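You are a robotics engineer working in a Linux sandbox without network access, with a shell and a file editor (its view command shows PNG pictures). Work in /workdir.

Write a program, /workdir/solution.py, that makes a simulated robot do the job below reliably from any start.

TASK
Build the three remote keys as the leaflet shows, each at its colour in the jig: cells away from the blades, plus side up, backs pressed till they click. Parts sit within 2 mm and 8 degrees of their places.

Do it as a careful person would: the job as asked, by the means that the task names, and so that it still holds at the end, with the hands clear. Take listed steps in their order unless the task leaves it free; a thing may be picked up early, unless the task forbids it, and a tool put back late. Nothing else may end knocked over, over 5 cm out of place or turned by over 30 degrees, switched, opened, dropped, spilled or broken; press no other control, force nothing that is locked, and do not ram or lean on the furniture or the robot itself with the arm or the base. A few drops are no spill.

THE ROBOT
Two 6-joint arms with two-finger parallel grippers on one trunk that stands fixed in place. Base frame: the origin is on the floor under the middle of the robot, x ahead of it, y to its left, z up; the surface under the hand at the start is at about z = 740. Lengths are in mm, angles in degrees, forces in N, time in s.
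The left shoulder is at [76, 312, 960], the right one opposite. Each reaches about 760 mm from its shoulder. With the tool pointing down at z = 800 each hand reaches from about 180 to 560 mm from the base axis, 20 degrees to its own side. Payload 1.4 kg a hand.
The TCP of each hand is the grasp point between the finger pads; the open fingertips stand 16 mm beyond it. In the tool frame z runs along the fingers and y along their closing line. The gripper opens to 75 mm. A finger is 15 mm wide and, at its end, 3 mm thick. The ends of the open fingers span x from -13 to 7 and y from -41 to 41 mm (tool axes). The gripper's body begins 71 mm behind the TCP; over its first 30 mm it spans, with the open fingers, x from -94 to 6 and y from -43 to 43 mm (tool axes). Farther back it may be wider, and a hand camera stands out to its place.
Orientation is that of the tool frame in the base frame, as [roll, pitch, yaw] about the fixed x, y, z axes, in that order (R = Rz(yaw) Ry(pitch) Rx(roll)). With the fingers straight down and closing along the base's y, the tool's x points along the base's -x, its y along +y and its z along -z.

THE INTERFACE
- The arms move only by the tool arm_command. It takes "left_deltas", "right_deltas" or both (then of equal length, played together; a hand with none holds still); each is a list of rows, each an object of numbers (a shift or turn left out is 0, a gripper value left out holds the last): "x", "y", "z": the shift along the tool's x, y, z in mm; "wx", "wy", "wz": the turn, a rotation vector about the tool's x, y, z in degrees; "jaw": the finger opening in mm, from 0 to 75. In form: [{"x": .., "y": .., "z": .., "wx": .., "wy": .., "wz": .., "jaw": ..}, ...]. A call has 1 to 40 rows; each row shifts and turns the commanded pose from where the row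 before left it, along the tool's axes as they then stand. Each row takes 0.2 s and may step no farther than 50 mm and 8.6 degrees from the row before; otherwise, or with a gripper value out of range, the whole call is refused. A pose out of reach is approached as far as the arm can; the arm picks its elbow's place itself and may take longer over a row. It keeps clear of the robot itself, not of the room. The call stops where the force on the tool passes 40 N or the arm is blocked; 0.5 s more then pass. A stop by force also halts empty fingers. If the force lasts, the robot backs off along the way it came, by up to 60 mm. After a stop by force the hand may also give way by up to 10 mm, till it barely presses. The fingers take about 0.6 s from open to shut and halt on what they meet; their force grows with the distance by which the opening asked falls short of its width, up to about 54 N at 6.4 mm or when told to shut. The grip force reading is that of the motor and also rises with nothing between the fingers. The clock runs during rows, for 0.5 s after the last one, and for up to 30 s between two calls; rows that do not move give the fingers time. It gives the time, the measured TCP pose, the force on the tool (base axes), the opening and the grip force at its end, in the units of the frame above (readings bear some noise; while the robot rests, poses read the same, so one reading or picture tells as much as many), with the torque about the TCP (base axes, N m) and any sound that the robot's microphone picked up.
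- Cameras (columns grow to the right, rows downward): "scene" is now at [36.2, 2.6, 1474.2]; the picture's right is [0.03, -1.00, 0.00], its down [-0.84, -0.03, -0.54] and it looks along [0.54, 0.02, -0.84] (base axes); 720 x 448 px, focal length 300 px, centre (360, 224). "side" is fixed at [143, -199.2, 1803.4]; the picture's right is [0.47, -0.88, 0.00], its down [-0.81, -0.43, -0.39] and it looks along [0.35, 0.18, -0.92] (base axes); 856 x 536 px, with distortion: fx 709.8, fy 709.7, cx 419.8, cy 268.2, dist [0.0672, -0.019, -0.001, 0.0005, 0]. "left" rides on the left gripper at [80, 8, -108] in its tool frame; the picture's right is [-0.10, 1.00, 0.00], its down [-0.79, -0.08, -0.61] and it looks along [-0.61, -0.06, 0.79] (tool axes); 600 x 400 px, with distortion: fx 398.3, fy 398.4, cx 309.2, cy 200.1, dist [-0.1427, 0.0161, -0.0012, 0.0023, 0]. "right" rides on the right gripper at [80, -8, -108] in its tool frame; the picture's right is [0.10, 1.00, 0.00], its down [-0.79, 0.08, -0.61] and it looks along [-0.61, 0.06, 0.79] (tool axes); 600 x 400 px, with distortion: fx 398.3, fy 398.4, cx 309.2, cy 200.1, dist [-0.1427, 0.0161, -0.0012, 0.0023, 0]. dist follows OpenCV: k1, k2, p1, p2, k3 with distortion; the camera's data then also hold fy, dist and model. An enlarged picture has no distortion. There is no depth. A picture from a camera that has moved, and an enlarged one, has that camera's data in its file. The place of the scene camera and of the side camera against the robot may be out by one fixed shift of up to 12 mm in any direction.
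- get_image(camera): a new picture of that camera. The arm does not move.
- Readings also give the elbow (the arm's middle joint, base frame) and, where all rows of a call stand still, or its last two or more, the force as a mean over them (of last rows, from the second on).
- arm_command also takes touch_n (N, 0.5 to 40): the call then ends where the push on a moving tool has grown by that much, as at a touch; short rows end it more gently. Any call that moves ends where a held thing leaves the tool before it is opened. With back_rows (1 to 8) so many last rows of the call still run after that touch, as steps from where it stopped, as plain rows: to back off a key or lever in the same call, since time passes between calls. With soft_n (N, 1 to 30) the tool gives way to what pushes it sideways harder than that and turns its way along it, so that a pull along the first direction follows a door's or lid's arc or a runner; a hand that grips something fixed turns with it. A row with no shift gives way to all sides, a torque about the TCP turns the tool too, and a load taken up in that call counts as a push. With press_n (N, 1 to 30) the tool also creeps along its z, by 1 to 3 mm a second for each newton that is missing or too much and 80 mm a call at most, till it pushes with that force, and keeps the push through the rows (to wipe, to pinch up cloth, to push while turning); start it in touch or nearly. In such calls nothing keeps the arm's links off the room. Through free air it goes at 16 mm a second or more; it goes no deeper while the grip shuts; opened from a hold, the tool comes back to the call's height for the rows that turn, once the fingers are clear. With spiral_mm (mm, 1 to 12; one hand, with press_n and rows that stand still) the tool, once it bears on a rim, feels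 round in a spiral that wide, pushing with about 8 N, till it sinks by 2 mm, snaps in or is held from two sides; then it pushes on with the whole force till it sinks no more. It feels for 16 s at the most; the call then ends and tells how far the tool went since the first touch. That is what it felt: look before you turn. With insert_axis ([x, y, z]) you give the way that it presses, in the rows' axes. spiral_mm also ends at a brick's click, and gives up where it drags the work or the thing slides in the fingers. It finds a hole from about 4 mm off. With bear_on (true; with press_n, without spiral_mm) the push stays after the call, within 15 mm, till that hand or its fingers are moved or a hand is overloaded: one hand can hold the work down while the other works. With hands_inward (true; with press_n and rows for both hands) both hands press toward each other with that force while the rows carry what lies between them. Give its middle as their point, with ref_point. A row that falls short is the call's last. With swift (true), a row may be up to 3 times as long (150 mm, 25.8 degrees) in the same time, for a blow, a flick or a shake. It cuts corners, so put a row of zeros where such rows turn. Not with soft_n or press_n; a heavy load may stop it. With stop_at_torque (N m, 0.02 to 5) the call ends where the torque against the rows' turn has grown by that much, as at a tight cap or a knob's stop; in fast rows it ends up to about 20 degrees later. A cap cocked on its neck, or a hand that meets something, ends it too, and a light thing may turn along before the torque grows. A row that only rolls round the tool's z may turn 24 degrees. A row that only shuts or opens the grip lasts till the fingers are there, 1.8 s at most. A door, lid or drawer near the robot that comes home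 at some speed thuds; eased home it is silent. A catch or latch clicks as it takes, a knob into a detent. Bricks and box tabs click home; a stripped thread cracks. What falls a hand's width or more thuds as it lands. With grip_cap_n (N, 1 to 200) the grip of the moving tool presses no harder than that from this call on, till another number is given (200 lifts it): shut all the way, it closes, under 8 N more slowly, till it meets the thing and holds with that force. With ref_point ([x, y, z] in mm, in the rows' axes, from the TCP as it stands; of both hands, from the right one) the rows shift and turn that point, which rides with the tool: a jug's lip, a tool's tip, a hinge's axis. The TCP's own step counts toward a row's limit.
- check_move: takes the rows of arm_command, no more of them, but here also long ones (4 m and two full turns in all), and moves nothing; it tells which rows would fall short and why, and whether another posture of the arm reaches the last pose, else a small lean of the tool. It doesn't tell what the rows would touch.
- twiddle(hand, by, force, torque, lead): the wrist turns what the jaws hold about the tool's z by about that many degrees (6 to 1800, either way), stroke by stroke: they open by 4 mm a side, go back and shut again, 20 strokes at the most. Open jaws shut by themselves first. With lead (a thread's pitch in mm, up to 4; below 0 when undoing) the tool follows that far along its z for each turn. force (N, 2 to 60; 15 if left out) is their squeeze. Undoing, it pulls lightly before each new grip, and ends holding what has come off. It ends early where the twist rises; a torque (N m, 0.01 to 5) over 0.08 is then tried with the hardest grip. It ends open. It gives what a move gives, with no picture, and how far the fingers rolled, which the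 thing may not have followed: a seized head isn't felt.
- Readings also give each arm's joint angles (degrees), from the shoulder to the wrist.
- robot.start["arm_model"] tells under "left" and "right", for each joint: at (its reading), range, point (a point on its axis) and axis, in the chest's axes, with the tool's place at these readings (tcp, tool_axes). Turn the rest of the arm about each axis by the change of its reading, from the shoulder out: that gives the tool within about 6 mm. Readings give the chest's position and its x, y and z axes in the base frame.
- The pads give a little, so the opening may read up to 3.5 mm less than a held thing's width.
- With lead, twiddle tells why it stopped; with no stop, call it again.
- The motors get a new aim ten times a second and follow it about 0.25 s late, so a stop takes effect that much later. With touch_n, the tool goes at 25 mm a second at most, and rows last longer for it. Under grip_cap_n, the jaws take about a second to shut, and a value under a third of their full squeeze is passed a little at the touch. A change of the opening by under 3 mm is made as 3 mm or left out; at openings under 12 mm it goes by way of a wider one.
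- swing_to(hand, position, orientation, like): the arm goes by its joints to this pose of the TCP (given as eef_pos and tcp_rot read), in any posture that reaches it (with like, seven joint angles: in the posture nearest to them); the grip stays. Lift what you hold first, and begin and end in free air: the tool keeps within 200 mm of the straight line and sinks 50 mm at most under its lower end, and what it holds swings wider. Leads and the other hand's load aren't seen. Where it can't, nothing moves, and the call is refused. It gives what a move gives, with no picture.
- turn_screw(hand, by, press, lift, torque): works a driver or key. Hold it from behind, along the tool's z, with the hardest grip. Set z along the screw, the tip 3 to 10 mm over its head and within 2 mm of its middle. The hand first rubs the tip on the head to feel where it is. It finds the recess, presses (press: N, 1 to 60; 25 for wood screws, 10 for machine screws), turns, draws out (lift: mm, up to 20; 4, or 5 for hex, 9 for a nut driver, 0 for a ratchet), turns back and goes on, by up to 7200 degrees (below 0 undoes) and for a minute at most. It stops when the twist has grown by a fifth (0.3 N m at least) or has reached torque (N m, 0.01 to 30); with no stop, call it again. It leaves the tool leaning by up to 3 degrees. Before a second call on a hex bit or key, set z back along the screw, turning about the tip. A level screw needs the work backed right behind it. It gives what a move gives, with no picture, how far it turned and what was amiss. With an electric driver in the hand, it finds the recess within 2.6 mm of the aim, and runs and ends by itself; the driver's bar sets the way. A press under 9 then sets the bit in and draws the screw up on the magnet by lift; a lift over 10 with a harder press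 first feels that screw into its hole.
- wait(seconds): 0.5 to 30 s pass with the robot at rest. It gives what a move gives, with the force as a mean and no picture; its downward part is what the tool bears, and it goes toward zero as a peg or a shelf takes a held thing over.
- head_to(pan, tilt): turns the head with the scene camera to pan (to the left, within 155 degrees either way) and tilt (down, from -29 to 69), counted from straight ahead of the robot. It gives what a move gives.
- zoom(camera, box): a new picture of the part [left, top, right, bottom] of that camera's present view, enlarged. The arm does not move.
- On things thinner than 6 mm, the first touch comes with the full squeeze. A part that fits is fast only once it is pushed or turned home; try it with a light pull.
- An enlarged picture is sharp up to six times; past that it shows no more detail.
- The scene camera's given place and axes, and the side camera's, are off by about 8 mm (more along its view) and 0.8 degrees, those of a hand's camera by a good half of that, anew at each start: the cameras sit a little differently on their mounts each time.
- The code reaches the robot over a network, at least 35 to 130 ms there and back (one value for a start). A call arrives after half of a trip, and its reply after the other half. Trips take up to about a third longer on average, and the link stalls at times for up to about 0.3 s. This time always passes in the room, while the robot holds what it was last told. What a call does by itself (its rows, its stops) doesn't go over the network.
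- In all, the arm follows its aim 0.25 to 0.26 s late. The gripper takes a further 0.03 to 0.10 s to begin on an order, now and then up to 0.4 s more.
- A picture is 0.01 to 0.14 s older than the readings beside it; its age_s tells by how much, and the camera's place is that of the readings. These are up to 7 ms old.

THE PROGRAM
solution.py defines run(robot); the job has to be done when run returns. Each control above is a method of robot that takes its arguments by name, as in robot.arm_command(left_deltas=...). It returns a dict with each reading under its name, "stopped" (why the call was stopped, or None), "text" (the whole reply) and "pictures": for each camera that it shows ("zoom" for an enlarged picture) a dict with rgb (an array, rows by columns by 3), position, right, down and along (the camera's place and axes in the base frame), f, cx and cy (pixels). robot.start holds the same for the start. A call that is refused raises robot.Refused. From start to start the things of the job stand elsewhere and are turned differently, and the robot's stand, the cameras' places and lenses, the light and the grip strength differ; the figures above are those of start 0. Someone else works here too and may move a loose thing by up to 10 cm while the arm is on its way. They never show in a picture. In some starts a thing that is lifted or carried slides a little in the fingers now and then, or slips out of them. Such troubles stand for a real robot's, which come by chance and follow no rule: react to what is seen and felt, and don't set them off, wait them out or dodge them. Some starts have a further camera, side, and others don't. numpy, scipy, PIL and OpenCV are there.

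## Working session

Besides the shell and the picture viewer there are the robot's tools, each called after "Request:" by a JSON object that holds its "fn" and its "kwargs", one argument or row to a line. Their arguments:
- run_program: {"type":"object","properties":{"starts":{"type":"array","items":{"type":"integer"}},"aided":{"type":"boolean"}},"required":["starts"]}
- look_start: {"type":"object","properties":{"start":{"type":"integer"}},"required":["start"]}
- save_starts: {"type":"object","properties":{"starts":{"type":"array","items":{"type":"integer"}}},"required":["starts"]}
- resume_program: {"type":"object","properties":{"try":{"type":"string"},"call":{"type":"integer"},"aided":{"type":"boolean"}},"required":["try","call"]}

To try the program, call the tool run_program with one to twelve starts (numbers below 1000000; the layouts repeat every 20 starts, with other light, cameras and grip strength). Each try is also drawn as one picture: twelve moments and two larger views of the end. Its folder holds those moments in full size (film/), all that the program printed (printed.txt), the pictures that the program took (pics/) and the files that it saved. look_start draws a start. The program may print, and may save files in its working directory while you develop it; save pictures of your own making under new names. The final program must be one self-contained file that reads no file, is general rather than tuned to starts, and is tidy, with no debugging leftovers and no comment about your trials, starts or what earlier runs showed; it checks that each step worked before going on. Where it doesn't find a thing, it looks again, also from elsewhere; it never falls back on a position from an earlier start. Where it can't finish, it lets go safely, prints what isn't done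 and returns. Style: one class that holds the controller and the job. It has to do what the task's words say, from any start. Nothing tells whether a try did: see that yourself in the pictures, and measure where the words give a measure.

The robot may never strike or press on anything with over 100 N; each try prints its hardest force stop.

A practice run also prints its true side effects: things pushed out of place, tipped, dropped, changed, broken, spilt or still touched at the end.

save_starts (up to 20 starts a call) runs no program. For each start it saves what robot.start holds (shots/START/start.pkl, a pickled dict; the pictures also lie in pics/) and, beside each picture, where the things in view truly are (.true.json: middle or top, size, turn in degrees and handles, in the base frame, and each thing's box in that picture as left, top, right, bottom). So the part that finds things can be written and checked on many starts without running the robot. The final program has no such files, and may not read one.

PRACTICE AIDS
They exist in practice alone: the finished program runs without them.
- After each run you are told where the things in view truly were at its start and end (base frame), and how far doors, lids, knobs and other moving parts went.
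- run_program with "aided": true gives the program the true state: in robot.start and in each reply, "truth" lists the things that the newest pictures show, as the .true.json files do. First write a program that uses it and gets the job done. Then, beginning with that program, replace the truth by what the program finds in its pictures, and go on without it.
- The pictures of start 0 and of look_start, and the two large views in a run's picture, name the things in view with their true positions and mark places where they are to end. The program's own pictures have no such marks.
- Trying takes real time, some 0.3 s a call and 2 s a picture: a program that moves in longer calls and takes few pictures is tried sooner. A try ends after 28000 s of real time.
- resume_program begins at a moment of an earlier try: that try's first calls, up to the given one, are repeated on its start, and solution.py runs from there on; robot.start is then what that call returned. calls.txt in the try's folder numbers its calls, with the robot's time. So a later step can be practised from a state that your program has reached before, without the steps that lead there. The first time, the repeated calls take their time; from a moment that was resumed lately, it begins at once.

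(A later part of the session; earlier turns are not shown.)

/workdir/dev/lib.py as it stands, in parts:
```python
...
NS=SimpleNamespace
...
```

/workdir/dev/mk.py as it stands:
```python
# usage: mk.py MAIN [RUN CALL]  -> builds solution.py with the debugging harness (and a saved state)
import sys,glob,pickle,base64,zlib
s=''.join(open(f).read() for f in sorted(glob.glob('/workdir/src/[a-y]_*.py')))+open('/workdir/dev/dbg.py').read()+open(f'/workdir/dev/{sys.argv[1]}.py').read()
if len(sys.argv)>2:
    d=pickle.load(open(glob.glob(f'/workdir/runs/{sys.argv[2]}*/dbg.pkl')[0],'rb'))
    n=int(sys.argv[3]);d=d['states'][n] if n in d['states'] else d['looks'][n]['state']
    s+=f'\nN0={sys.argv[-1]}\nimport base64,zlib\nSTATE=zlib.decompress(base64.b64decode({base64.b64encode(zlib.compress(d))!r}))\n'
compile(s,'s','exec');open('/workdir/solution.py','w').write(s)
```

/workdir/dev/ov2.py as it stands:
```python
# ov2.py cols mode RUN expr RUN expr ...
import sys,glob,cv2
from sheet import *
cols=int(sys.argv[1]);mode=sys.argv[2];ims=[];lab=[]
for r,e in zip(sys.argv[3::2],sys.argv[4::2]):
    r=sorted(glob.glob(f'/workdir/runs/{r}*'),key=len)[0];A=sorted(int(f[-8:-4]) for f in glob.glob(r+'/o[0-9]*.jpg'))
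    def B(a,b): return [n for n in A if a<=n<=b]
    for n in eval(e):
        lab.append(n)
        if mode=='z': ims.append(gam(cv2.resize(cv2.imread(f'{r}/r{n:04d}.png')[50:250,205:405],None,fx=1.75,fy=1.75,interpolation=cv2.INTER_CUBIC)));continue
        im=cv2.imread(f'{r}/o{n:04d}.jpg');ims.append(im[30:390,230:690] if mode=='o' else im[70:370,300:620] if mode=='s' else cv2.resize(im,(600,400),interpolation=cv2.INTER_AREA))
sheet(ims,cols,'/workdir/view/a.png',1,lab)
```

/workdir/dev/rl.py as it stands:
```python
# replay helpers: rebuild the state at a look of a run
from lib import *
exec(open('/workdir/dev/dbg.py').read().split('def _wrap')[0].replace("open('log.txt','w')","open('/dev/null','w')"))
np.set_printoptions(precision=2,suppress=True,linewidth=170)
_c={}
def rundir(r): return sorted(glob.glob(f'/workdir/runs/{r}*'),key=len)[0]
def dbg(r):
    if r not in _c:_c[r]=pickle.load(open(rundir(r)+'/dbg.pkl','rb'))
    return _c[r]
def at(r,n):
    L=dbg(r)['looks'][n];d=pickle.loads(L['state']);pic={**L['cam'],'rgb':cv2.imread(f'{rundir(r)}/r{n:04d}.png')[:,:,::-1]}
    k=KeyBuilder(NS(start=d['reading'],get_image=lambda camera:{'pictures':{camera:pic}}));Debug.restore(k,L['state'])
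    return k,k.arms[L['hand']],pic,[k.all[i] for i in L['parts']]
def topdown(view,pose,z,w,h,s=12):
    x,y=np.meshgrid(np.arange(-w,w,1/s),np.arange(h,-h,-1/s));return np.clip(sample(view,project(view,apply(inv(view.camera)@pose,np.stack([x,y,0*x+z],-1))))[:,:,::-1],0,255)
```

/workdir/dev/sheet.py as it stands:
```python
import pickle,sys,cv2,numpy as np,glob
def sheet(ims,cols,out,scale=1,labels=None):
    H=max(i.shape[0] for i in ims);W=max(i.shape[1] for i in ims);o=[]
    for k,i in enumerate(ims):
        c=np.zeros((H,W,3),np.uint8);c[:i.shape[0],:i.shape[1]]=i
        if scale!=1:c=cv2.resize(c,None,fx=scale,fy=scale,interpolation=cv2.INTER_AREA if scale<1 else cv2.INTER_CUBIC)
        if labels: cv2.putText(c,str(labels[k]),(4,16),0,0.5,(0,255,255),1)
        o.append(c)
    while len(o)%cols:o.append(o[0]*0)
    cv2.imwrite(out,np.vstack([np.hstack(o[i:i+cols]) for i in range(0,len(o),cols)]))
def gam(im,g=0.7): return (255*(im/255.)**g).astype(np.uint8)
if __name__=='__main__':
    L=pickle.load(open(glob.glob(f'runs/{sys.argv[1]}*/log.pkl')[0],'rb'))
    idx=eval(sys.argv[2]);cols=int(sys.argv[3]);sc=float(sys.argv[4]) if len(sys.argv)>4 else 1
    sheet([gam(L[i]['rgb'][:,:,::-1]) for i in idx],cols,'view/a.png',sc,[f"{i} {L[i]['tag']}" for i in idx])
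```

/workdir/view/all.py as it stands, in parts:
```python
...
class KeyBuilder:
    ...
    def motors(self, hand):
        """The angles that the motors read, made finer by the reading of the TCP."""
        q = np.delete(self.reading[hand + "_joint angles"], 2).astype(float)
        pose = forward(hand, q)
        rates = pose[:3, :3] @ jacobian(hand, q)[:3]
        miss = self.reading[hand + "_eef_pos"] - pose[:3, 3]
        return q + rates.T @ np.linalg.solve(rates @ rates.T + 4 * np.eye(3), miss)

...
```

Request:
{"fn": "resume_program", "kwargs": {
  "try": "026_start9",
  "call": 777,
  "aided": true
}}

```text
start 9: the program ran to its end; ended at 856 s after 93 calls; force stops 0; side effects: none; picture: runs/027_start9/film.png
truly, at the start (base frame, mm): key shell middle [494.0, 129.0, 759.0], turned -91.0 degrees; circuit board middle [437.0, -301.0, 759.0], turned -93.0 degrees; coin cell middle [583.0, 181.0, 752.0], turned -107.0 degrees; key shell middle [504.0, 66.0, 759.0], turned -97.0 degrees; circuit board middle [434.0, -360.0, 759.0], turned -95.0 degrees; coin cell middle [576.0, 135.0, 748.0], turned -96.0 degrees; key shell middle [502.0, 190.0, 759.0], turned -95.0 degrees; circuit board middle [428.0, -423.0, 759.0], turned -95.0 degrees; coin cell middle [586.0, 71.0, 748.0], turned -96.0 degrees; key back middle [485.0, -513.0, 744.0], turned 42.0 degrees; key back middle [530.0, -305.0, 754.0], turned -95.0 degrees; key back middle [710.0, -426.0, 744.0], turned 38.0 degrees
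truly, at the end (base frame, mm): key shell middle [504.0, -46.0, 756.0], turned -95.0 degrees; circuit board middle [478.0, -118.0, 759.0], turned -97.0 degrees; coin cell middle [455.0, -190.0, 760.0], turned 70.0 degrees; key shell middle [498.0, -120.0, 756.0], turned -96.0 degrees; circuit board middle [470.0, -192.0, 759.0], turned -96.0 degrees; coin cell middle [469.0, -42.0, 760.0], turned -108.0 degrees; key shell middle [490.0, -195.0, 756.0], turned -96.0 degrees; circuit board middle [484.0, -43.0, 759.0], turned -96.0 degrees; coin cell middle [464.0, -116.0, 760.0], turned -92.0 degrees; key back middle [484.0, -44.0, 763.0], turned 85.0 degrees; key back middle [478.0, -118.0, 763.0], turned -95.0 degrees; key back middle [470.0, -193.0, 763.0], turned 85.0 degrees
", line 1542, in build
    self.attempt(self.survey)
    ~~~~~~~~~~~~^^^^^^^^^^^^^
  File "solution.py", line 1526, in attempt
    action(*arguments)
    ~~~~~~^^^^^^^^^^^^
  File "solution.py", line 1622, in f
    try: return getattr(KeyBuilder,name)(s,*a,**k)
                ~~~~~~~~~~~~~~~~~~~~~~~~^^^^^^^^^^
  File "solution.py", line 784, in survey
    view = self.head_view()
  File "solution.py", line 1588, in head_view
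    v=super().head_view(*a);cv2.imwrite(f'h{s.robot.n:04d}.png',v.image[:,:,::-1].round().astype(np.uint8))
  File "solution.py", line 574, in head_view
    whole = self.robot.start["pictures"]["scene"]
            ~~~~~~~~~~~~~~~~~~~~~~~~~~~~^^^^^^^^^
KeyError: 'scene'
```

```bash
cd /workdir && sed -i 's/whole = self.robot.start\["pictures"\]\["scene"\]/whole = self.robot.get_image(camera="scene")["pictures"]["scene"]/' src/d_see.py && dev/lg 027 777 830 "DRAG\|back \|PICK\|SET_\|SEARCH" | cut -c1-110 | head -12; python3 dev/mk.py m1
```

```text
777 FIT_PART back blue
777 PICK back8 
779 look r cam 0.96/87/1 jump 0.8 0.5 back 0.97 [721.5 -427.2 740.0 0 0 128.5]F
779 DRAG back8
803 SEARCH back8 False
808 look r cam 0.88/85/1 jump 1.1 0.3 back 0.91 [676.6 -427.6 740.0 0 0.0 128.8]F
810 look r cam 0.87/71/1 jump 0.8 0.3 back 0.88 [676.6 -427.9 740.0 0 0.0 128.7]F
815 look r cam 0.82/71/1 jump 0.8 0.2 back 0.78 [676.8 -427.9 740.0 0 0.0 128.8]F
828 look r cam 0.81/71/1 jump 0.4 0.1 back 0.81 [676.8 -428.0 740.0 0 0.0 128.8]F
```

Request:
{"fn": "run_program", "kwargs": {
  "starts": [4,5,6,10],
  "aided": true
}}

```text
start 4: the program ran to its end; ended at 637 s after 610 calls; force stops 0; side effects: none; picture: runs/028_start4/film.png
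truly, at the start (base frame, mm): key shell middle [458.0, 299.0, 759.0], turned -84.0 degrees; circuit board middle [486.0, -126.0, 759.0], turned -84.0 degrees; coin cell middle [549.0, 364.0, 754.0], turned -89.0 degrees; key shell middle [470.0, 233.0, 759.0], turned -75.0 degrees; circuit board middle [489.0, -188.0, 759.0], turned -82.0 degrees; coin cell middle [551.0, 306.0, 757.0], turned -79.0 degrees; key shell middle [456.0, 370.0, 759.0], turned -85.0 degrees; circuit board middle [499.0, -253.0, 759.0], turned -84.0 degrees; coin cell middle [560.0, 245.0, 757.0], turned -84.0 degrees; key back middle [704.0, -185.0, 744.0], turned 49.0 degrees; key back middle [623.0, -65.0, 748.0], turned -64.0 degrees; key back middle [582.0, -180.0, 754.0], turned -84.0 degrees
truly, at the end (base frame, mm): key shell middle [500.0, 132.0, 756.0], turned -84.0 degrees; circuit board middle [480.0, 130.0, 759.0], turned -83.0 degrees; coin cell middle [481.0, -20.0, 760.0], turned -46.0 degrees; key shell middle [507.0, 58.0, 756.0], turned -84.0 degrees; circuit board middle [488.0, 55.0, 759.0], turned -84.0 degrees; coin cell middle [466.0, 128.0, 760.0], turned 164.0 degrees; key shell middle [515.0, -17.0, 756.0], turned -84.0 degrees; circuit board middle [496.0, -19.0, 759.0], turned -84.0 degrees; coin cell middle [473.0, 53.0, 760.0], turned -113.0 degrees; key back middle [480.0, 130.0, 763.0], turned 96.0 degrees; key back middle [487.0, 56.0, 763.0], turned -84.0 degrees; key back middle [495.0, -19.0, 763.0], turned -84.0 degrees

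start 5: the program ran to its end; ended at 718 s after 698 calls; force stops 0; side effects: none; picture: runs/028_start5/film.png
truly, at the start (base frame, mm): key shell middle [489.0, 202.0, 759.0], turned -93.0 degrees; circuit board middle [455.0, -222.0, 759.0], turned -93.0 degrees; coin cell middle [585.0, 252.0, 754.0], turned -104.0 degrees; key shell middle [484.0, 132.0, 759.0], turned -97.0 degrees; circuit board middle [449.0, -281.0, 759.0], turned -93.0 degrees; coin cell middle [578.0, 183.0, 748.0], turned -98.0 degrees; key shell middle [490.0, 259.0, 759.0], turned -94.0 degrees; circuit board middle [458.0, -346.0, 759.0], turned -95.0 degrees; coin cell middle [573.0, 131.0, 754.0], turned -83.0 degrees; key back middle [539.0, -354.0, 754.0], turned -93.0 degrees; key back middle [583.0, -138.0, 751.0], turned 64.0 degrees; key back middle [542.0, -290.0, 754.0], turned -93.0 degrees
truly, at the end (base frame, mm): key shell middle [506.0, 31.0, 756.0], turned -93.0 degrees; circuit board middle [487.0, 33.0, 759.0], turned -92.0 degrees; coin cell middle [468.0, -42.0, 760.0], turned 15.0 degrees; key shell middle [503.0, -44.0, 756.0], turned -93.0 degrees; circuit board middle [479.0, -118.0, 759.0], turned -93.0 degrees; coin cell middle [472.0, 33.0, 760.0], turned 73.0 degrees; key shell middle [499.0, -119.0, 756.0], turned -93.0 degrees; circuit board middle [482.0, -43.0, 759.0], turned -93.0 degrees; coin cell middle [464.0, -117.0, 760.0], turned -113.0 degrees; key back middle [486.0, 32.0, 763.0], turned -93.0 degrees; key back middle [483.0, -43.0, 763.0], turned 87.0 degrees; key back middle [479.0, -118.0, 763.0], turned -93.0 degrees
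fit_part: stopped in row 4 (left hand): the held thing left the tool; the commanded pose is now the measured one
recover: a cell is not where it was

start 6: the program ran to its end; ended at 562 s after 521 calls; force stops 1, the hardest at 40 N; side effects: none; picture: runs/028_start6/film.png
truly, at the start (base frame, mm): key shell middle [443.0, 243.0, 759.0], turned -90.0 degrees; circuit board middle [473.0, -191.0, 759.0], turned -91.0 degrees; coin cell middle [544.0, 304.0, 757.0], turned -80.0 degrees; key shell middle [465.0, 175.0, 759.0], turned -82.0 degrees; circuit board middle [465.0, -248.0, 759.0], turned -98.0 degrees; coin cell middle [550.0, 238.0, 755.0], turned -96.0 degrees; key shell middle [448.0, 310.0, 759.0], turned -92.0 degrees; circuit board middle [463.0, -313.0, 759.0], turned -87.0 degrees; coin cell middle [550.0, 181.0, 757.0], turned -87.0 degrees; key back middle [692.0, -272.0, 744.0], turned 65.0 degrees; key back middle [544.0, -120.0, 753.0], turned 119.0 degrees; key back middle [549.0, -245.0, 754.0], turned -87.0 degrees
truly, at the end (base frame, mm): key shell middle [485.0, 73.0, 756.0], turned -87.0 degrees; circuit board middle [464.0, 72.0, 759.0], turned -87.0 degrees; coin cell middle [449.0, 72.0, 760.0], turned 175.0 degrees; key shell middle [487.0, -3.0, 756.0], turned -87.0 degrees; circuit board middle [472.0, -79.0, 759.0], turned -88.0 degrees; coin cell middle [550.0, 238.0, 755.0], turned -96.0 degrees; key shell middle [492.0, -78.0, 756.0], turned -87.0 degrees; circuit board middle [468.0, -4.0, 759.0], turned -86.0 degrees; coin cell middle [452.0, -5.0, 760.0], turned -115.0 degrees; key back middle [465.0, 72.0, 763.0], turned 93.0 degrees; key back middle [467.0, -4.0, 763.0],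 turned 93.0 degrees; key back middle [549.0, -245.0, 754.0], turned -87.0 degrees
fit_part: stopped in row 2 (right hand): the force on the tool passed its limit at 40 N (the readings are from after the stop); the commanded pose is now the measured one
fit_part: a cell is not where it was
fit_part: a cell is not where it was
fit_part: a cell is not where it was
fit_part: a cell is not where it was
not done: the cell of the blue key
not done: the back of the blue key

start 10: the program ran to its end; ended at 34 s after 41 calls; force stops 0; side effects: none; picture: runs/028_start10/film.png
truly, at the start (base frame, mm): key shell middle [541.0, 91.0, 759.0], turned -90.0 degrees; circuit board middle [495.0, -332.0, 759.0], turned -94.0 degrees; coin cell middle [639.0, 149.0, 757.0], turned -94.0 degrees; key shell middle [523.0, 33.0, 759.0], turned -96.0 degrees; circuit board middle [491.0, -396.0, 759.0], turned -94.0 degrees; coin cell middle [634.0, 103.0, 748.0], turned -85.0 degrees; key shell middle [549.0, 155.0, 759.0], turned -88.0 degrees; circuit board middle [493.0, -455.0, 759.0], turned -90.0 degrees; coin cell middle [633.0, 42.0, 748.0], turned -99.0 degrees; key back middle [708.0, -447.0, 744.0], turned 17.0 degrees; key back middle [600.0, -216.0, 756.0], turned 7.0 degrees; key back middle [581.0, -402.0, 754.0], turned -94.0 degrees; leaflet middle [795.0, -126.0, 873.0], turned -95.0 degrees
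truly, at the end (base frame, mm): key shell middle [541.0, 91.0, 759.0], turned -90.0 degrees; circuit board middle [495.0, -332.0, 759.0], turned -94.0 degrees; coin cell middle [639.0, 149.0, 757.0], turned -94.0 degrees; key shell middle [523.0, 33.0, 759.0], turned -96.0 degrees; circuit board middle [491.0, -396.0, 759.0], turned -94.0 degrees; coin cell middle [634.0, 103.0, 748.0], turned -85.0 degrees; key shell middle [549.0, 155.0, 759.0], turned -88.0 degrees; circuit board middle [493.0, -455.0, 759.0], turned -90.0 degrees; coin cell middle [633.0, 42.0, 748.0], turned -99.0 degrees; key back middle [708.0, -447.0, 744.0], turned 17.0 degrees; key back middle [600.0, -216.0, 756.0], turned 7.0 degrees; key back middle [581.0, -402.0, 754.0], turned -94.0 degrees
prepare: a pose is out of reach
prepare: a pose is out of reach
prepare: a pose is out of reach
not done: the shell of the red key
not done: the shell of the white key
not done: the shell of the blue key
not done: the board of the red key
not done: the board of the white key
not done: the board of the blue key
not done: the cell of the red key
not done: the cell of the white key
not done: the cell of the blue key
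not done: the back of the red key
not done: the back of the white key
not done: the back of the blue key
```

```bash
cd /workdir; dev/sm 028; dev/lg 028_start10 0 20
```

```text
== 028_start10 END 41
== 028_start4 |17 shR |48 shW |87 shB |134 boR |170 boW |197 boB |243 ceR N (295 sl4.5 xy-0.1,0.6 0.91/0.92) |295 ceW (327 sl3.2 xy0.4,-0.0 0.88/0.96) N (340 sl2.6 xy0.6,-0.3 0.91/0.99) |340 ceB SD (399 sl0.8 xy1.4,0.8 0.99/1.0) N |427 baR DRAG SEARCH T494:2.9[-1.8 -0.4 0.9] P11 (505 sl1.4 xy1.4,-0.3 0.77/0.86) |505 baW P11 |555 baB T589:2.5[-0.9 -2.5 0.4] P11 END 600
== 028_start5 |17 shR |49 shW |85 shB SD |150 boR |181 boW |211 boB T242:2.9[-1.9 -2.1 2.6] |257 ceR !279 SLIP SD !287 a cell is not where it was |297 ceR (299 sl1.6 xy1.8,-0.6 0.99/1.0) N (317 sl4.8 xy-0.0,0.4 0.84/0.92) N (331 sl5.4 xy0.1,0.3 0.85/0.91) N (345 sl4.8 xy0.2,0.2 0.85/0.91) |345 ceW SD N |434 ceB SD N |537 baR P11 |577 baW P14 |635 baB P14 END 688
== 028_start6 |17 shR |48 shW |80 shB |123 boR |152 boW |186 boB !220 stopped in row 2 (right hand): the force on the tool passed its limit  |230 boB (232 sl1.0 xy0.0,0.1 0.84/0.9) |242 ceR (277 sl1.1 xy1.2,-0.7 0.99/1.0) N (293 sl4.0 xy-0.8,1.0 0.98/0.86) |293 ceW N |344 ceB !348 a cell is not where it was |358 ceB !370 a cell is not where it was |381 ceB !383 a cell is not where it was |393 ceB !395 a cell is not where it was |405 baR T445:2.9[-1.9 -1.2 0.6] P11 (456 sl1.6 xy0.6,-0.5 0.74/0.85) N |475 baW T509:2.9[0.5 -1.6 0.8] P11 END 520
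1 SURVEY
12 CALIBRATE right
14 CALIBRATE left
15 TROUBLE calibrate a pose is out of reach
16 SURVEY
```

```bash
cd /workdir && dev/lg 028_start6 210 221; dev/lg 028_start5 272 287 | cut -c1-140; cd dev; cat > cl.py <<'E'
from rl import *
np.set_printoptions(precision=1)
r,h,a0,b0=sys.argv[1],sys.argv[2],int(sys.argv[3]),int(sys.argv[4])
for n,a,A in dbg(r)['calls']:
    if a0<=n<=b0:q=KeyBuilder.motors(NS(reading=a),h);print(n,q,A[h]-q,a[h+'_ft_force'],a[h+'_opening'],a[h+'_gripper_force'])
E
python3 cl.py 028_start6 right 214 222; python3 cl.py 028_start5 left 276 283
```

```text
211 servo 3 left [0.2 0.4 0.3 0 -0.3 0.1] F [-1.4 -0.9 1.1]
212 look r cam 0.83/671/1 jump 0.4 0 held 0.78 [15.7 -3.8 -20.2 0.1 -0.3 -14.8] at [483.1 -88.6 761.9 2.6 -1.5 2.4]
212 servo 0 left [0.6 0.5 0.4 0 -0.2 0.2] F [-1.4 -0.9 1.1]
213 servo 1 left [-0.1 0.4 0.3 0 -0.1 0.3] F [2.0 1.0 1.8]
214 look r cam 0.82/667/1 jump 0.4 0.1 held 0.78 [15.7 -3.8 -20.2 0.1 -0.3 -14.8] at [482.2 -88.9 758.0 2.5 -1.3 2.4]
215 tucked 0.5 [-1.3 -2.1 -0.1]
216 LET_GO right 
217 STOPPED stopped in row 2 (right hand): the force on the tool passed its limit at 40 N (the readings are from after the stop); the commanded pose is now the measured o
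220 TROUBLE let_go stopped in row 2 (right hand): the force on the tool passed its limit at 40 N (the readings are from after the stop); the commanded pose is now the mea
220 TROUBLE insert stopped in row 2 (right hand): the force on the tool passed its limit at 40 N (the readings are from after the stop); the commanded pose is now the mea
220 TROUBLE fit_part stopped in row 2 (right hand): the force on the tool passed its limit at 40 N (the readings are from after the stop); the commanded pose is now the m
220 RECOVER
220 SURVEY
273 look l cam 0.81/59/1 jump 0.4 0.3 held 0.85 [-0.1 0 -16.5 0.2 -0.3 120.0] at [581.6 172.3 797.8 0 -0.8 1.2]
274 INSERT left red 180
275 look l cam 0.84/479/1 jump 0.8 0.4 held 0.78 [-0.1 0 -16.5 0.2 -0.3 120.0] at [471.2 22.6 802.2 0.4 0.8 176.6]
276 STOPPED stopped in row 4 (left hand): the held thing left the tool; the commanded pose is now the measured one
279 TROUBLE insert stopped in row 4 (left hand): the held thing left the tool; the commanded pose is now the measured one
279 TROUBLE fit_part stopped in row 4 (left hand): the held thing left the tool; the commanded pose is now the measured one
279 RECOVER
279 SET_DOWN left 
281 look l cam 0.88/512/1 jump 1.2 0.5 held 0.00 [-0.1 0 -16.5 0.2 -0.3 120.0] at [348.2 -44.3 796.3 -0.8 0.2 71.7]
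282 servo 1 left [0.4 0.3 -2.8 0 -0.2 -0.0] F [0.8 -1.2 0.8]
283 look l cam 0.92/142/1 jump 0.5 0.1 held 0.01 [-0.1 0 -16.5 0.2 -0.3 120.0] at [345.8 -41.6 748.8 -0.1 -0.1 71.6]
284 servo 1 left [0.1 0 -0.4 0 -0.1 -0.1] F [-1.7 1.2 3.8]
284 LET_GO left 8
285 jaw 28.0 27.4 0.1
287 look l cam 0.86/569/1 jump 1.2 0.3 cell LOST
287 TROUBLE set_down a cell is not where it was
287 TROUBLE recover a cell is not where it was
287 RECOVER
287 SURVEY
215 [27.5 55.8 68.8 49.7 86.1  8.6] [-0.2 -0.4  0.8  0.6  0.2 -0.1] [0.8, 0.1, 2.6] 23.4 31.5
216 [27.6 55.8 68.8 49.6 86.1  8.6] [ 0.1 -0.   0.1 -0.1 -0.  -0.1] [-2.4, -1.2, 0.0] 23.4 31.0
217 [27.8 55.1 68.7 49.2 85.3  8.9] [-0.1  0.7  0.2  0.3  0.8 -0.4] [-0.5, -0.5, 0.7] 26.1 0.1
218 [27.6 52.8 67.5 54.8 85.3  8.9] [ 0.1  3.   1.4 -5.3  0.8 -0.4] [-0.3, 0.6, -2.6] 26.1 0.0
219 [27.6 52.9 67.5 54.7 85.2  8.9] [-0.  -0.1  0.   0.1  0.1 -0. ] [0.2, 1.6, 0.7] 26.1 0.0
220 [27.7 52.9 67.5 54.7 85.2  8.9] [-0.1 -0.1  0.   0.1  0.1  0. ] [-0.3, 0.7, 0.9] 26.1 0.1
221 [-33.2  -6.3 114.   67.9  88.3  -5.5] [-0.  -0.3  0.2  0.6  0.4 -0. ] [4.1, -1.6, 1.0] 26.1 0.0
276 [27.6 57.5 63.5 57.  87.1 86.4] [ 0.1  1.2 -0.4 -0.   0.1  0.1] [-1.0, 1.5, 2.3] 14.7 0.1
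277 [27.5 55.5 60.4 63.  87.1 86.4] [ 0.3  3.1  2.7 -6.1  0.1  0.1] [2.9, -1.3, -1.5] 17.7 0.1
278 [27.5 55.5 60.4 63.  87.1 86.3] [ 0.3  3.1  2.7 -6.1  0.1  0.2] [1.5, -1.4, -1.7] 17.7 0.0
279 [27.5 55.7 60.4 62.8 87.1 86.3] [ 0.  -0.1 -0.   0.2  0.   0. ] [0.2, -0.9, 0.8] 17.7 0.0
280 [48.9 53.5 63.6 59.5 86.5  2.8] [ 0.2 -1.1  0.5 -0.4 -0.  -0.4] [-3.7, 3.9, -0.3] 17.7 0.0
282 [49.  57.6 67.4 52.4 86.4  2.8] [ 0.2  1.  -0.2 -0.1 -0.4  0. ] [0.8, -1.2, 0.8] 17.7 0.1
```

```bash
cd /workdir && dev/lg 028_start6 344 395 "plan\|cell\|SEARCH" | cut -c1-120| grep -v TROUBLE | uniq | head -24; cd dev; python3 ov2.py 2 f 028_start6 "B(242,247)[:1]+B(294,300)[:1]+[348,370]"
```

```text
344 SEATED? cell [-0.7 -0.1 0 0.0 2.6] flat [-0.7 0 -0.0] 0.96 0.97
344 FIT_PART cell blue
344 plan 103 left turn None tool [563.4 222.4 769.6 -0.4 -3.4 -81.2] w 20 0.1s
344 PICK cell11 
344 plan 103 left turn None tool [563.4 222.4 769.6 -0.4 -3.4 -81.2] w 20 0.1s
346 look l cam 0.60/149/2 jump 1.5 0.8 cell 0.51 [564.6 227.3 754.2 3.5 53.2 -64.0]
346 plan 102 left turn None tool [565.9 222.8 768.2 2.1 -1.7 -66.9] w 20 0.1s
348 look l cam 0.71/295/1 jump 1.1 0.2 cell LOST
358 FIT_PART cell blue
358 plan 104 left turn None tool [564.6 220.5 767.7 6.2 0.9 -67.6] w 20 0.1s
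358 PICK cell11 
358 plan 104 left turn None tool [564.6 220.5 767.7 6.2 0.9 -67.6] w 20 0.1s
360 look l cam 0.67/260/2 jump 2.6 0.4 cell 0.57 [563.7 225.9 754.0 -2.8 51.1 -76.0]
362 look l cam 0.60/91/2 jump 0.6 0.2 cell 0.61 [564.0 226.3 754.2 -2.7 51.2 -76.0]
364 look l cam 0.68/75/2 jump 1.1 0.5 cell 0.66 [563.8 226.7 754.3 -3.6 50.5 -75.9]
370 look l cam 0.60/75/2 jump 0.2 0.2 cell LOST
381 FIT_PART cell blue
381 PICK cell11 
383 look l cam 0.10/40/2 jump 1.7 0.3 cell LOST
393 FIT_PART cell blue
393 PICK cell11 
395 look l cam 0.05/40/2 jump 0 0.0 cell LOST
```

View /workdir/view/a.png

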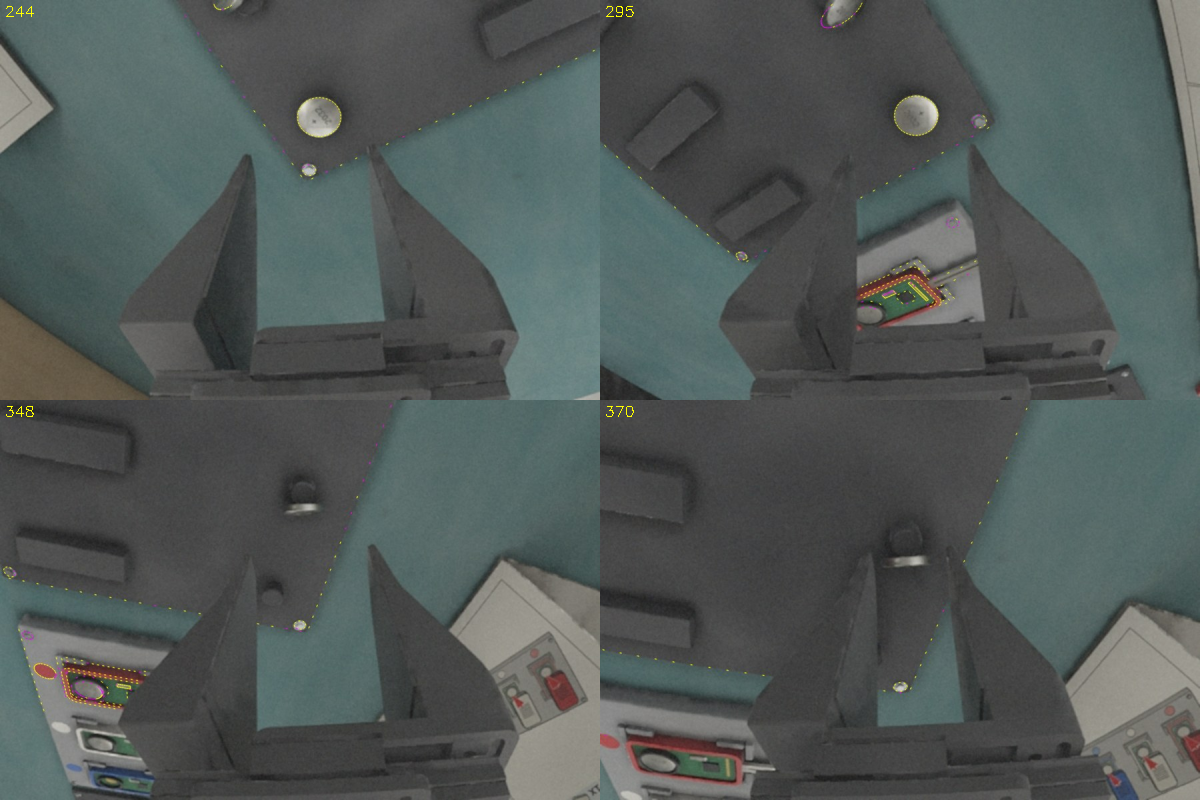

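```bash
cd /workdir; wc -l src/*.py; cat src/a_geometry.py src/b_models.py
```

```text
  102 src/a_geometry.py
  173 src/b_models.py
  227 src/c_vision.py
  295 src/d_see.py
  157 src/e_arm.py
  150 src/f_move.py
   61 src/g_plan.py
  382 src/h_job.py
 1547 total
"""Builds three remote keys in their jig: shells, boards, cells, then backs pressed till they click.

Everything is located by fitting edge models of the parts to the pictures. The head camera gives the
layout; the hand cameras give the exact places, the hold on a part, and the error of the arm's own
readings. Units are mm, degrees and N; poses are 4x4 matrices.
"""
from types import SimpleNamespace

import cv2
import numpy as np
from numpy.linalg import inv, norm
from scipy.spatial import ConvexHull
from scipy.spatial.transform import Rotation

# ---------------------------------------------------------------- poses and the arm

MIRROR = {"right": 1, "left": -1}
JOINT_RANGE = np.array([[-148, 173], [-88, 118], [2, 175], [-88, 88], [2, 178], [-118, 118]])


def frame(x=0.0, y=0.0, z=0.0, roll=0.0, pitch=0.0, yaw=0.0):
    angles = np.radians([roll, pitch, yaw])
    (cr, cp, cy), (sr, sp, sy) = np.cos(angles), np.sin(angles)
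    return np.array([[cy * cp, cy * sp * sr - sy * cr, cy * sp * cr + sy * sr, x],
                     [sy * cp, sy * sp * sr + cy * cr, sy * sp * cr - cy * sr, y],
                     [-sp, cp * sr, cp * cr, z],
                     [0, 0, 0, 1]])


def twist(vector):
    """Pose (or poses) from a shift and a rotation vector."""
    vector = np.asarray(vector, float)
    pose = np.tile(np.eye(4), vector.shape[:-1] + (1, 1))
    pose[..., :3, :3] = Rotation.from_rotvec(vector[..., 3:], degrees=True).as_matrix()
    pose[..., :3, 3] = vector[..., :3]
    return pose


def offset(a, b):
    """Shift and rotation vector that lead from pose a to pose b, in the axes of a."""
    step = inv(a) @ b
    return np.r_[step[:3, 3], Rotation.from_matrix(step[:3, :3]).as_rotvec(degrees=True)]


def apply(pose, points):
    return points @ np.swapaxes(pose[..., :3, :3], -1, -2) + pose[..., None, :3, 3]


def heading(pose):
    return np.degrees(np.arctan2(pose[1, 0] - pose[0, 1], pose[0, 0] + pose[1, 1]))


def slope(pose):
    return np.degrees(np.arccos(np.clip(pose[2, 2], -1, 1)))


def forward(hand, q):
    """Pose of the TCP at the six joint angles q."""
    m = MIRROR[hand]
    return (frame(60, -300 * m, 960, yaw=m * q[0]) @ frame(20, pitch=q[1]) @ frame(z=264, pitch=q[2])
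            @ frame(-60, 0, 245, pitch=q[3]) @ frame(z=74, roll=m * q[4])
            @ frame(roll=-90 * m, pitch=q[5]) @ frame(44, 0, 166.3))


def inverse(hand, pose):
    """Joint angles for a pose of the TCP, or None where it is out of reach."""
    m = MIRROR[hand]
    wrist = (pose @ [-44, 0, -166.3, 1])[:3] - [60, -300 * m, 960]
    swing = np.degrees(np.arctan2(wrist[1], wrist[0]))
    local = frame(yaw=-swing) @ pose
    pitch = np.degrees(np.arctan2(local[0, 2], local[2, 2])) % 360
    side = np.degrees(np.arccos(np.clip(m * local[1, 2], -1, 1)))
    rest = frame(roll=m * side, pitch=pitch).T @ local @ frame(roll=90 * m)
    out = norm(wrist[:2]) - 20 - 74 * np.sin(np.radians(pitch))
    up = wrist[2] - 74 * np.cos(np.radians(pitch))
    upper, lower = 264, np.hypot(60, 245)
    cosine = (out ** 2 + up ** 2 - upper ** 2 - lower ** 2) / (2 * upper * lower)
    if abs(cosine) > 0.997:
        return None
    bend = np.arccos(cosine)
    shoulder = np.degrees(np.arctan2(out, up) - np.arctan2(lower * np.sin(bend), upper + lower * cosine))
    elbow = np.degrees(bend + np.arctan2(60, 245))
    q = np.array([m * swing, shoulder, elbow, pitch - shoulder - elbow, side,
                  np.degrees(np.arctan2(rest[0, 2], rest[0, 0]))])
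    return q if np.all((q > JOINT_RANGE[:, 0] + 2) & (q < JOINT_RANGE[:, 1] - 2)) else None


def jacobian(hand, q):
    """Shift and turn of the tool, in its own axes, for one degree of each joint."""
    pose = forward(hand, q)
    return np.array([offset(pose, forward(hand, q + 0.01 * e)) / 0.01 for e in np.eye(6)]).T


def bearing(hand, place):
    return np.degrees(np.arctan2(place[1] + 300 * MIRROR[hand], place[0] - 60))


def pointing_down(x, y, z, yaw=0.0, tilt=0.0):
    """A tool pose; with a tilt the fingers lean forward, about their closing line."""
    return frame(x, y, z, pitch=180 - tilt, yaw=yaw)


# ---------------------------------------------------------------- shapes
# A part's frame lies in the middle of its underside, with x toward the blade. A shape is a set of
# edge samples (point, tangent, colour step, visibility rule), a set of convex solids, its size (length,
# width, corner radius, height), some spots on its face that show its colour, and a spot to touch it at.

TABLE, TRAY_TOP, JIG_TOP, POST_TOP = 740.0, 746.0, 752.0, 755.0
NEST_PITCH, DOT_X, HOLDER_X, CELL_POST_X, POST_ROWS = 75.0, -52.0, -15.0, 65.8, (-64, 0, 64)
SHELL_FLOOR, SHELL_RIM, BOARD_TOP, HOLDER_RIM, CELL_TOP, BACK_LIP, BACK_TOP = 3.0, 8.0, 3.4, 7.0, 3.2, 1.8, 9.0
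LEFT_POSTS = ((-54, 53.4, 21.4, 0), (CELL_POST_X, 11.7, 11.7, 5.85))  # x, length, width, corner radius
RIGHT_POSTS = ((-45, 46, 14, 0), (45, 53.4, 21.4, 0))
COLOURS = ("red", "white", "blue")
TINT = {"red": (1, -0.5, -0.5), "blue": (-0.7, -0.3, 1), "white": (1, 1, 1), "green": (-0.4, 1, -0.6),
        "gold": (0.9, 0.3, -0.6), "black": (-0.3, -1, -0.3), "holder": (0.6, -1, 0.4),
        "jig": (1, -0.2, -0.2), "tray": (0.3, -1, -1)}
ALWAYS, FAR_SIDE, NEAR_SIDE = 0, -1, 1


def edge(point, tangent, tint, rule=ALWAYS, either=False):
    """One sample. Its tint grows toward the left of the tangent, or either way."""
    return np.r_[point, tangent / norm(tangent), TINT[tint] / norm(TINT[tint]), rule, either]


def outline(length, width, radius, z, tint, at=(0, 0), rule=ALWAYS, hole=False, either=False, step=3.5):
    """Samples round a level rectangle with rounded corners."""
    samples = []
    for k, (a, b) in enumerate(((length, width), (width, length)) * 2):
        side = frame(*at, z, yaw=90 * k)
        straight, bends = int((b - 2 * radius) / step), int(np.ceil(1.57 * radius / step))
        spots = [frame(a / 2, (b - 2 * radius) * ((i + 0.5) / straight - 0.5)) for i in range(straight)]
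        spots += [frame(a / 2 - radius, b / 2 - radius, yaw=90 * (i + 0.5) / bends) @ frame(radius)
                  for i in range(bends)]
        for spot in spots:
            spot = side @ spot
            samples.append(edge(spot[:3, 3], spot[:3, 1] * (-1 if hole else 1), tint, rule, either))
    return samples


def circle(radius, z, tint, **options):
    return outline(2 * radius, 2 * radius, radius, z, tint, **{"step": 2.5, **options})


def prism(length, width, radius, bottom, top, at=(0, 0), yaw=0.0):
    """The ten bounding planes of an upright block with rounded corners."""
    angle = np.radians(np.arange(0, 360, 45))
    c, s = np.cos(angle), np.sin(angle)
    reach = (length / 2 - radius) * abs(c) + (width / 2 - radius) * abs(s) + radius
    planes = np.r_[np.c_[c, s, 0 * c, -reach], [[0, 0, 1, -top], [0, 0, -1, bottom]]]
    return planes @ inv(frame(*at, yaw=yaw))


def shape(edges, solids, size=None, face=(), touch=None):
    return SimpleNamespace(edges=np.array(edges), solids=np.array(solids), size=size,
                           face=[spot[:3] for spot in face], touch=touch)


def plate(length, width, thickness, tint, x=0.0):
    edges = outline(length, width, 0, -0.5, tint, (x, 0), FAR_SIDE, step=9)
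    for a in (1, -1):
        for b in (1, -1):
            edges += circle(3.5, 1.1, "white", at=(x + a * (length / 2 - 6.4), b * (width / 2 - 6.4)), step=3)
    return edges, [prism(length, width, 0, -thickness, -0.5, (x, 0))]


def jig_shape(colours):
    edges, solids = plate(141, 235, JIG_TOP - TABLE, "jig", 7)
    for y, colour in zip((NEST_PITCH, 0, -NEST_PITCH), colours):
        edges += circle(8, 0, colour or "white", at=(DOT_X, y), either=not colour)
        bars = [(15.4, 3.8, a * 26.3, b * 22.1) for a in (1, -1) for b in (1, -1)]
        bars += [(3.8, 15.2, 37.1, 16.3), (3.8, 15.2, 37.1, -16.3), (3.8, 47.9, -37.1, 0)]
        for length, width, a, b in bars:
            edges += outline(length, width, 0, 3.1, "white", (a, y + b), step=5)
            solids.append(prism(length, width, 0, 0, 3.1, (a, y + b)))
    return shape(edges, solids)


def tray_shape(posts):
    edges, solids = plate(189, 189, TRAY_TOP - TABLE, "tray")
    solids += [prism(length, width, radius, 0, POST_TOP - TRAY_TOP, (x, y))
               for x, length, width, radius in posts for y in POST_ROWS]
    return shape(edges, solids)


def shell_shape(colour):
    edges = (outline(68.2, 38.2, 7.4, SHELL_RIM, colour, rule=FAR_SIDE)
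             + outline(68.2, 38.2, 7.4, 0.9, colour, rule=NEAR_SIDE)
             + outline(68.2, 38.2, 7.4, SHELL_RIM, "white", rule=NEAR_SIDE)
             + outline(61.9, 31.9, 4.3, SHELL_RIM, "white", hole=True)
             + outline(38.3, 8.2, 0, 5.2, "white", (54.9, 0), either=True, step=9))
    for x in (-16, 0, 16):
        edges += outline(10.5, 18.5, 0, SHELL_FLOOR, colour, (x, 0), hole=True, step=5)
    solids = [prism(68, 38, 7.4, 0.9, SHELL_FLOOR - 0.2), prism(40, 8, 0, 3, 5.2, (54, 0))]
    for sign in (1, -1):
        solids += [prism(58, 3, 0, 1, SHELL_RIM, (0, 17.5 * sign)), prism(3, 28, 0, 1, SHELL_RIM, (32.5 * sign, 0))]
    return shape(edges, solids, (68, 38, 7.4, SHELL_RIM), outline(65, 35, 6, SHELL_RIM, colour), (8, 0, SHELL_FLOOR))


def board_shape():
    at = (HOLDER_X, 0)
    edges = (outline(60.6, 30.6, 4.4, BOARD_TOP, "green", rule=FAR_SIDE, step=4.5)
             + outline(60.6, 30.6, 4.4, 2.2, "green", rule=NEAR_SIDE, step=4.5)
             + outline(12, 10.9, 5.45, BOARD_TOP, "gold", (-14, 0), step=2)
             + outline(9, 3.2, 0, 4.7, "white", (9.2, 9.5), step=1.5)
             + outline(1.8, 21.7, 0, BOARD_TOP, "gold", (26, 0), step=1.8)
             + outline(10, 10, 0, 4.6, "holder", (16, 0), FAR_SIDE)
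             + outline(10, 10, 0, BOARD_TOP, "holder", (16, 0), NEAR_SIDE))
    for radius, hole in ((12.4, False), (10.5, True)):
        edges += circle(radius, HOLDER_RIM, "holder", at=at, rule=FAR_SIDE, hole=hole, step=7)
        edges += circle(radius, BOARD_TOP, "holder", at=at, rule=NEAR_SIDE, hole=hole, step=7)
    solids = [prism(60.6, 30.6, 4.4, 2.2, BOARD_TOP)]
    for yaw in range(0, 360, 45):
        solids.append(prism(1.9, 8, 0, 2.2, HOLDER_RIM, (frame(*at, yaw=yaw) @ frame(11.4))[:2, 3], yaw))
    face = outline(21, 26, 0, BOARD_TOP, "green", (13, 0))
    return shape(edges, solids, (60.6, 30.6, 4.4, HOLDER_RIM), face, (2, 0, BOARD_TOP))


def cell_shape(dim=False):
    """A cell mirrors its surroundings: it is bright, but between the fingers it may be dim."""
    edges = circle(10, CELL_TOP, "white", step=1.6, either=dim)
    if dim:
        edges += circle(10, 0.2, "white", rule=NEAR_SIDE, either=True)
    face = circle(7, CELL_TOP, "white") + circle(3.5, CELL_TOP, "white")
    return shape(edges, [prism(19, 19, 9.5, 0, CELL_TOP)], (20, 20, 10, CELL_TOP), face, (0, 0, CELL_TOP))


def back_shape(colour):
    edges = (outline(68.2, 38.15, 7.4, BACK_TOP - 1, colour, rule=FAR_SIDE)
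             + outline(68.2, 38.15, 7.4, BACK_LIP, colour, rule=NEAR_SIDE)
             + outline(68.2, 38.15, 7.4, BACK_TOP - 1, "white", rule=NEAR_SIDE))
    face = outline(50, 20, 0, BACK_TOP, colour)
    solids = [prism(68, 38, 7.4, BACK_LIP, BACK_TOP - 1)]
    return shape(edges, solids, (68, 38, 7.4, BACK_TOP), face, (0, 0, BACK_TOP))


def key_shape(colour):
    """A shell with its back on."""
    top = SHELL_RIM - BACK_LIP + BACK_TOP
    edges = (outline(68.2, 38.15, 7.4, top - 1, colour, rule=FAR_SIDE)
             + outline(68.2, 38.2, 7.4, 0.9, colour, rule=NEAR_SIDE)
             + outline(68.2, 38.15, 7.4, top - 1, "white", rule=NEAR_SIDE)
             + outline(38.3, 8.2, 0, 5.2, "white", (54.9, 0), either=True, step=6))
    solids = [prism(68, 38, 7.4, 0.9, top - 1), prism(40, 8, 0, 3, 5.2, (54, 0))]
    return shape(edges, solids, (68, 38, 7.4, top), outline(50, 20, 0, top, colour), (0, 0, top))


def hull(corners):
    """The bounding planes of some points, repeated to a common number."""
    return np.resize(np.unique(ConvexHull(corners).equations.round(6), axis=0), (10, 4))


FINGER_OUTLINE = np.array([[-30.3, 0.87, -12], [-17.35, 0, 2], [-5.2, 0.05, 16], [5.2, 0.1, 16],
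                           [5.8, 2.7, 16.2], [5.9, 7.53, -11.4], [6.3, 19.25, -40]])
FINGER_SECTIONS = ((16, -5.2, 2.7), (-11.4, -30, 7.6), (-66, -72, 31))  # z, rear x, thickness


def gripper_shape(opening):
    """Both fingers and the gripper's body, in the tool's frame."""
    edges, solids = [], [prism(104, 150, 0, -101, -61, (-42, 0))]
    for sign in (1, -1):
        for piece in (FINGER_SECTIONS[:2], FINGER_SECTIONS[1:]):
            solids.append(hull([(x, sign * (opening / 2 + y), z) for z, rear, thickness in piece
                                for x in (5.8, rear) for y in (0, thickness)]))
        line = (FINGER_OUTLINE + [0, opening / 2, 0]) * [1, sign, 1]
        for a, b in zip(line, line[1:]):
            edges += [edge(a + t * (b - a), (a - b) * sign, "black") for t in np.linspace(0.2, 0.8, 5)]
    return shape(edges, solids)


def depth_inside(thing, points):
    """How deep each point lies in the thing's solids; below 0 it is outside by about that much."""
    local = np.c_[apply(inv(thing.pose), points), np.ones(len(points))]
    return -(thing.shape.solids @ local.T).max(1).min(0)
```

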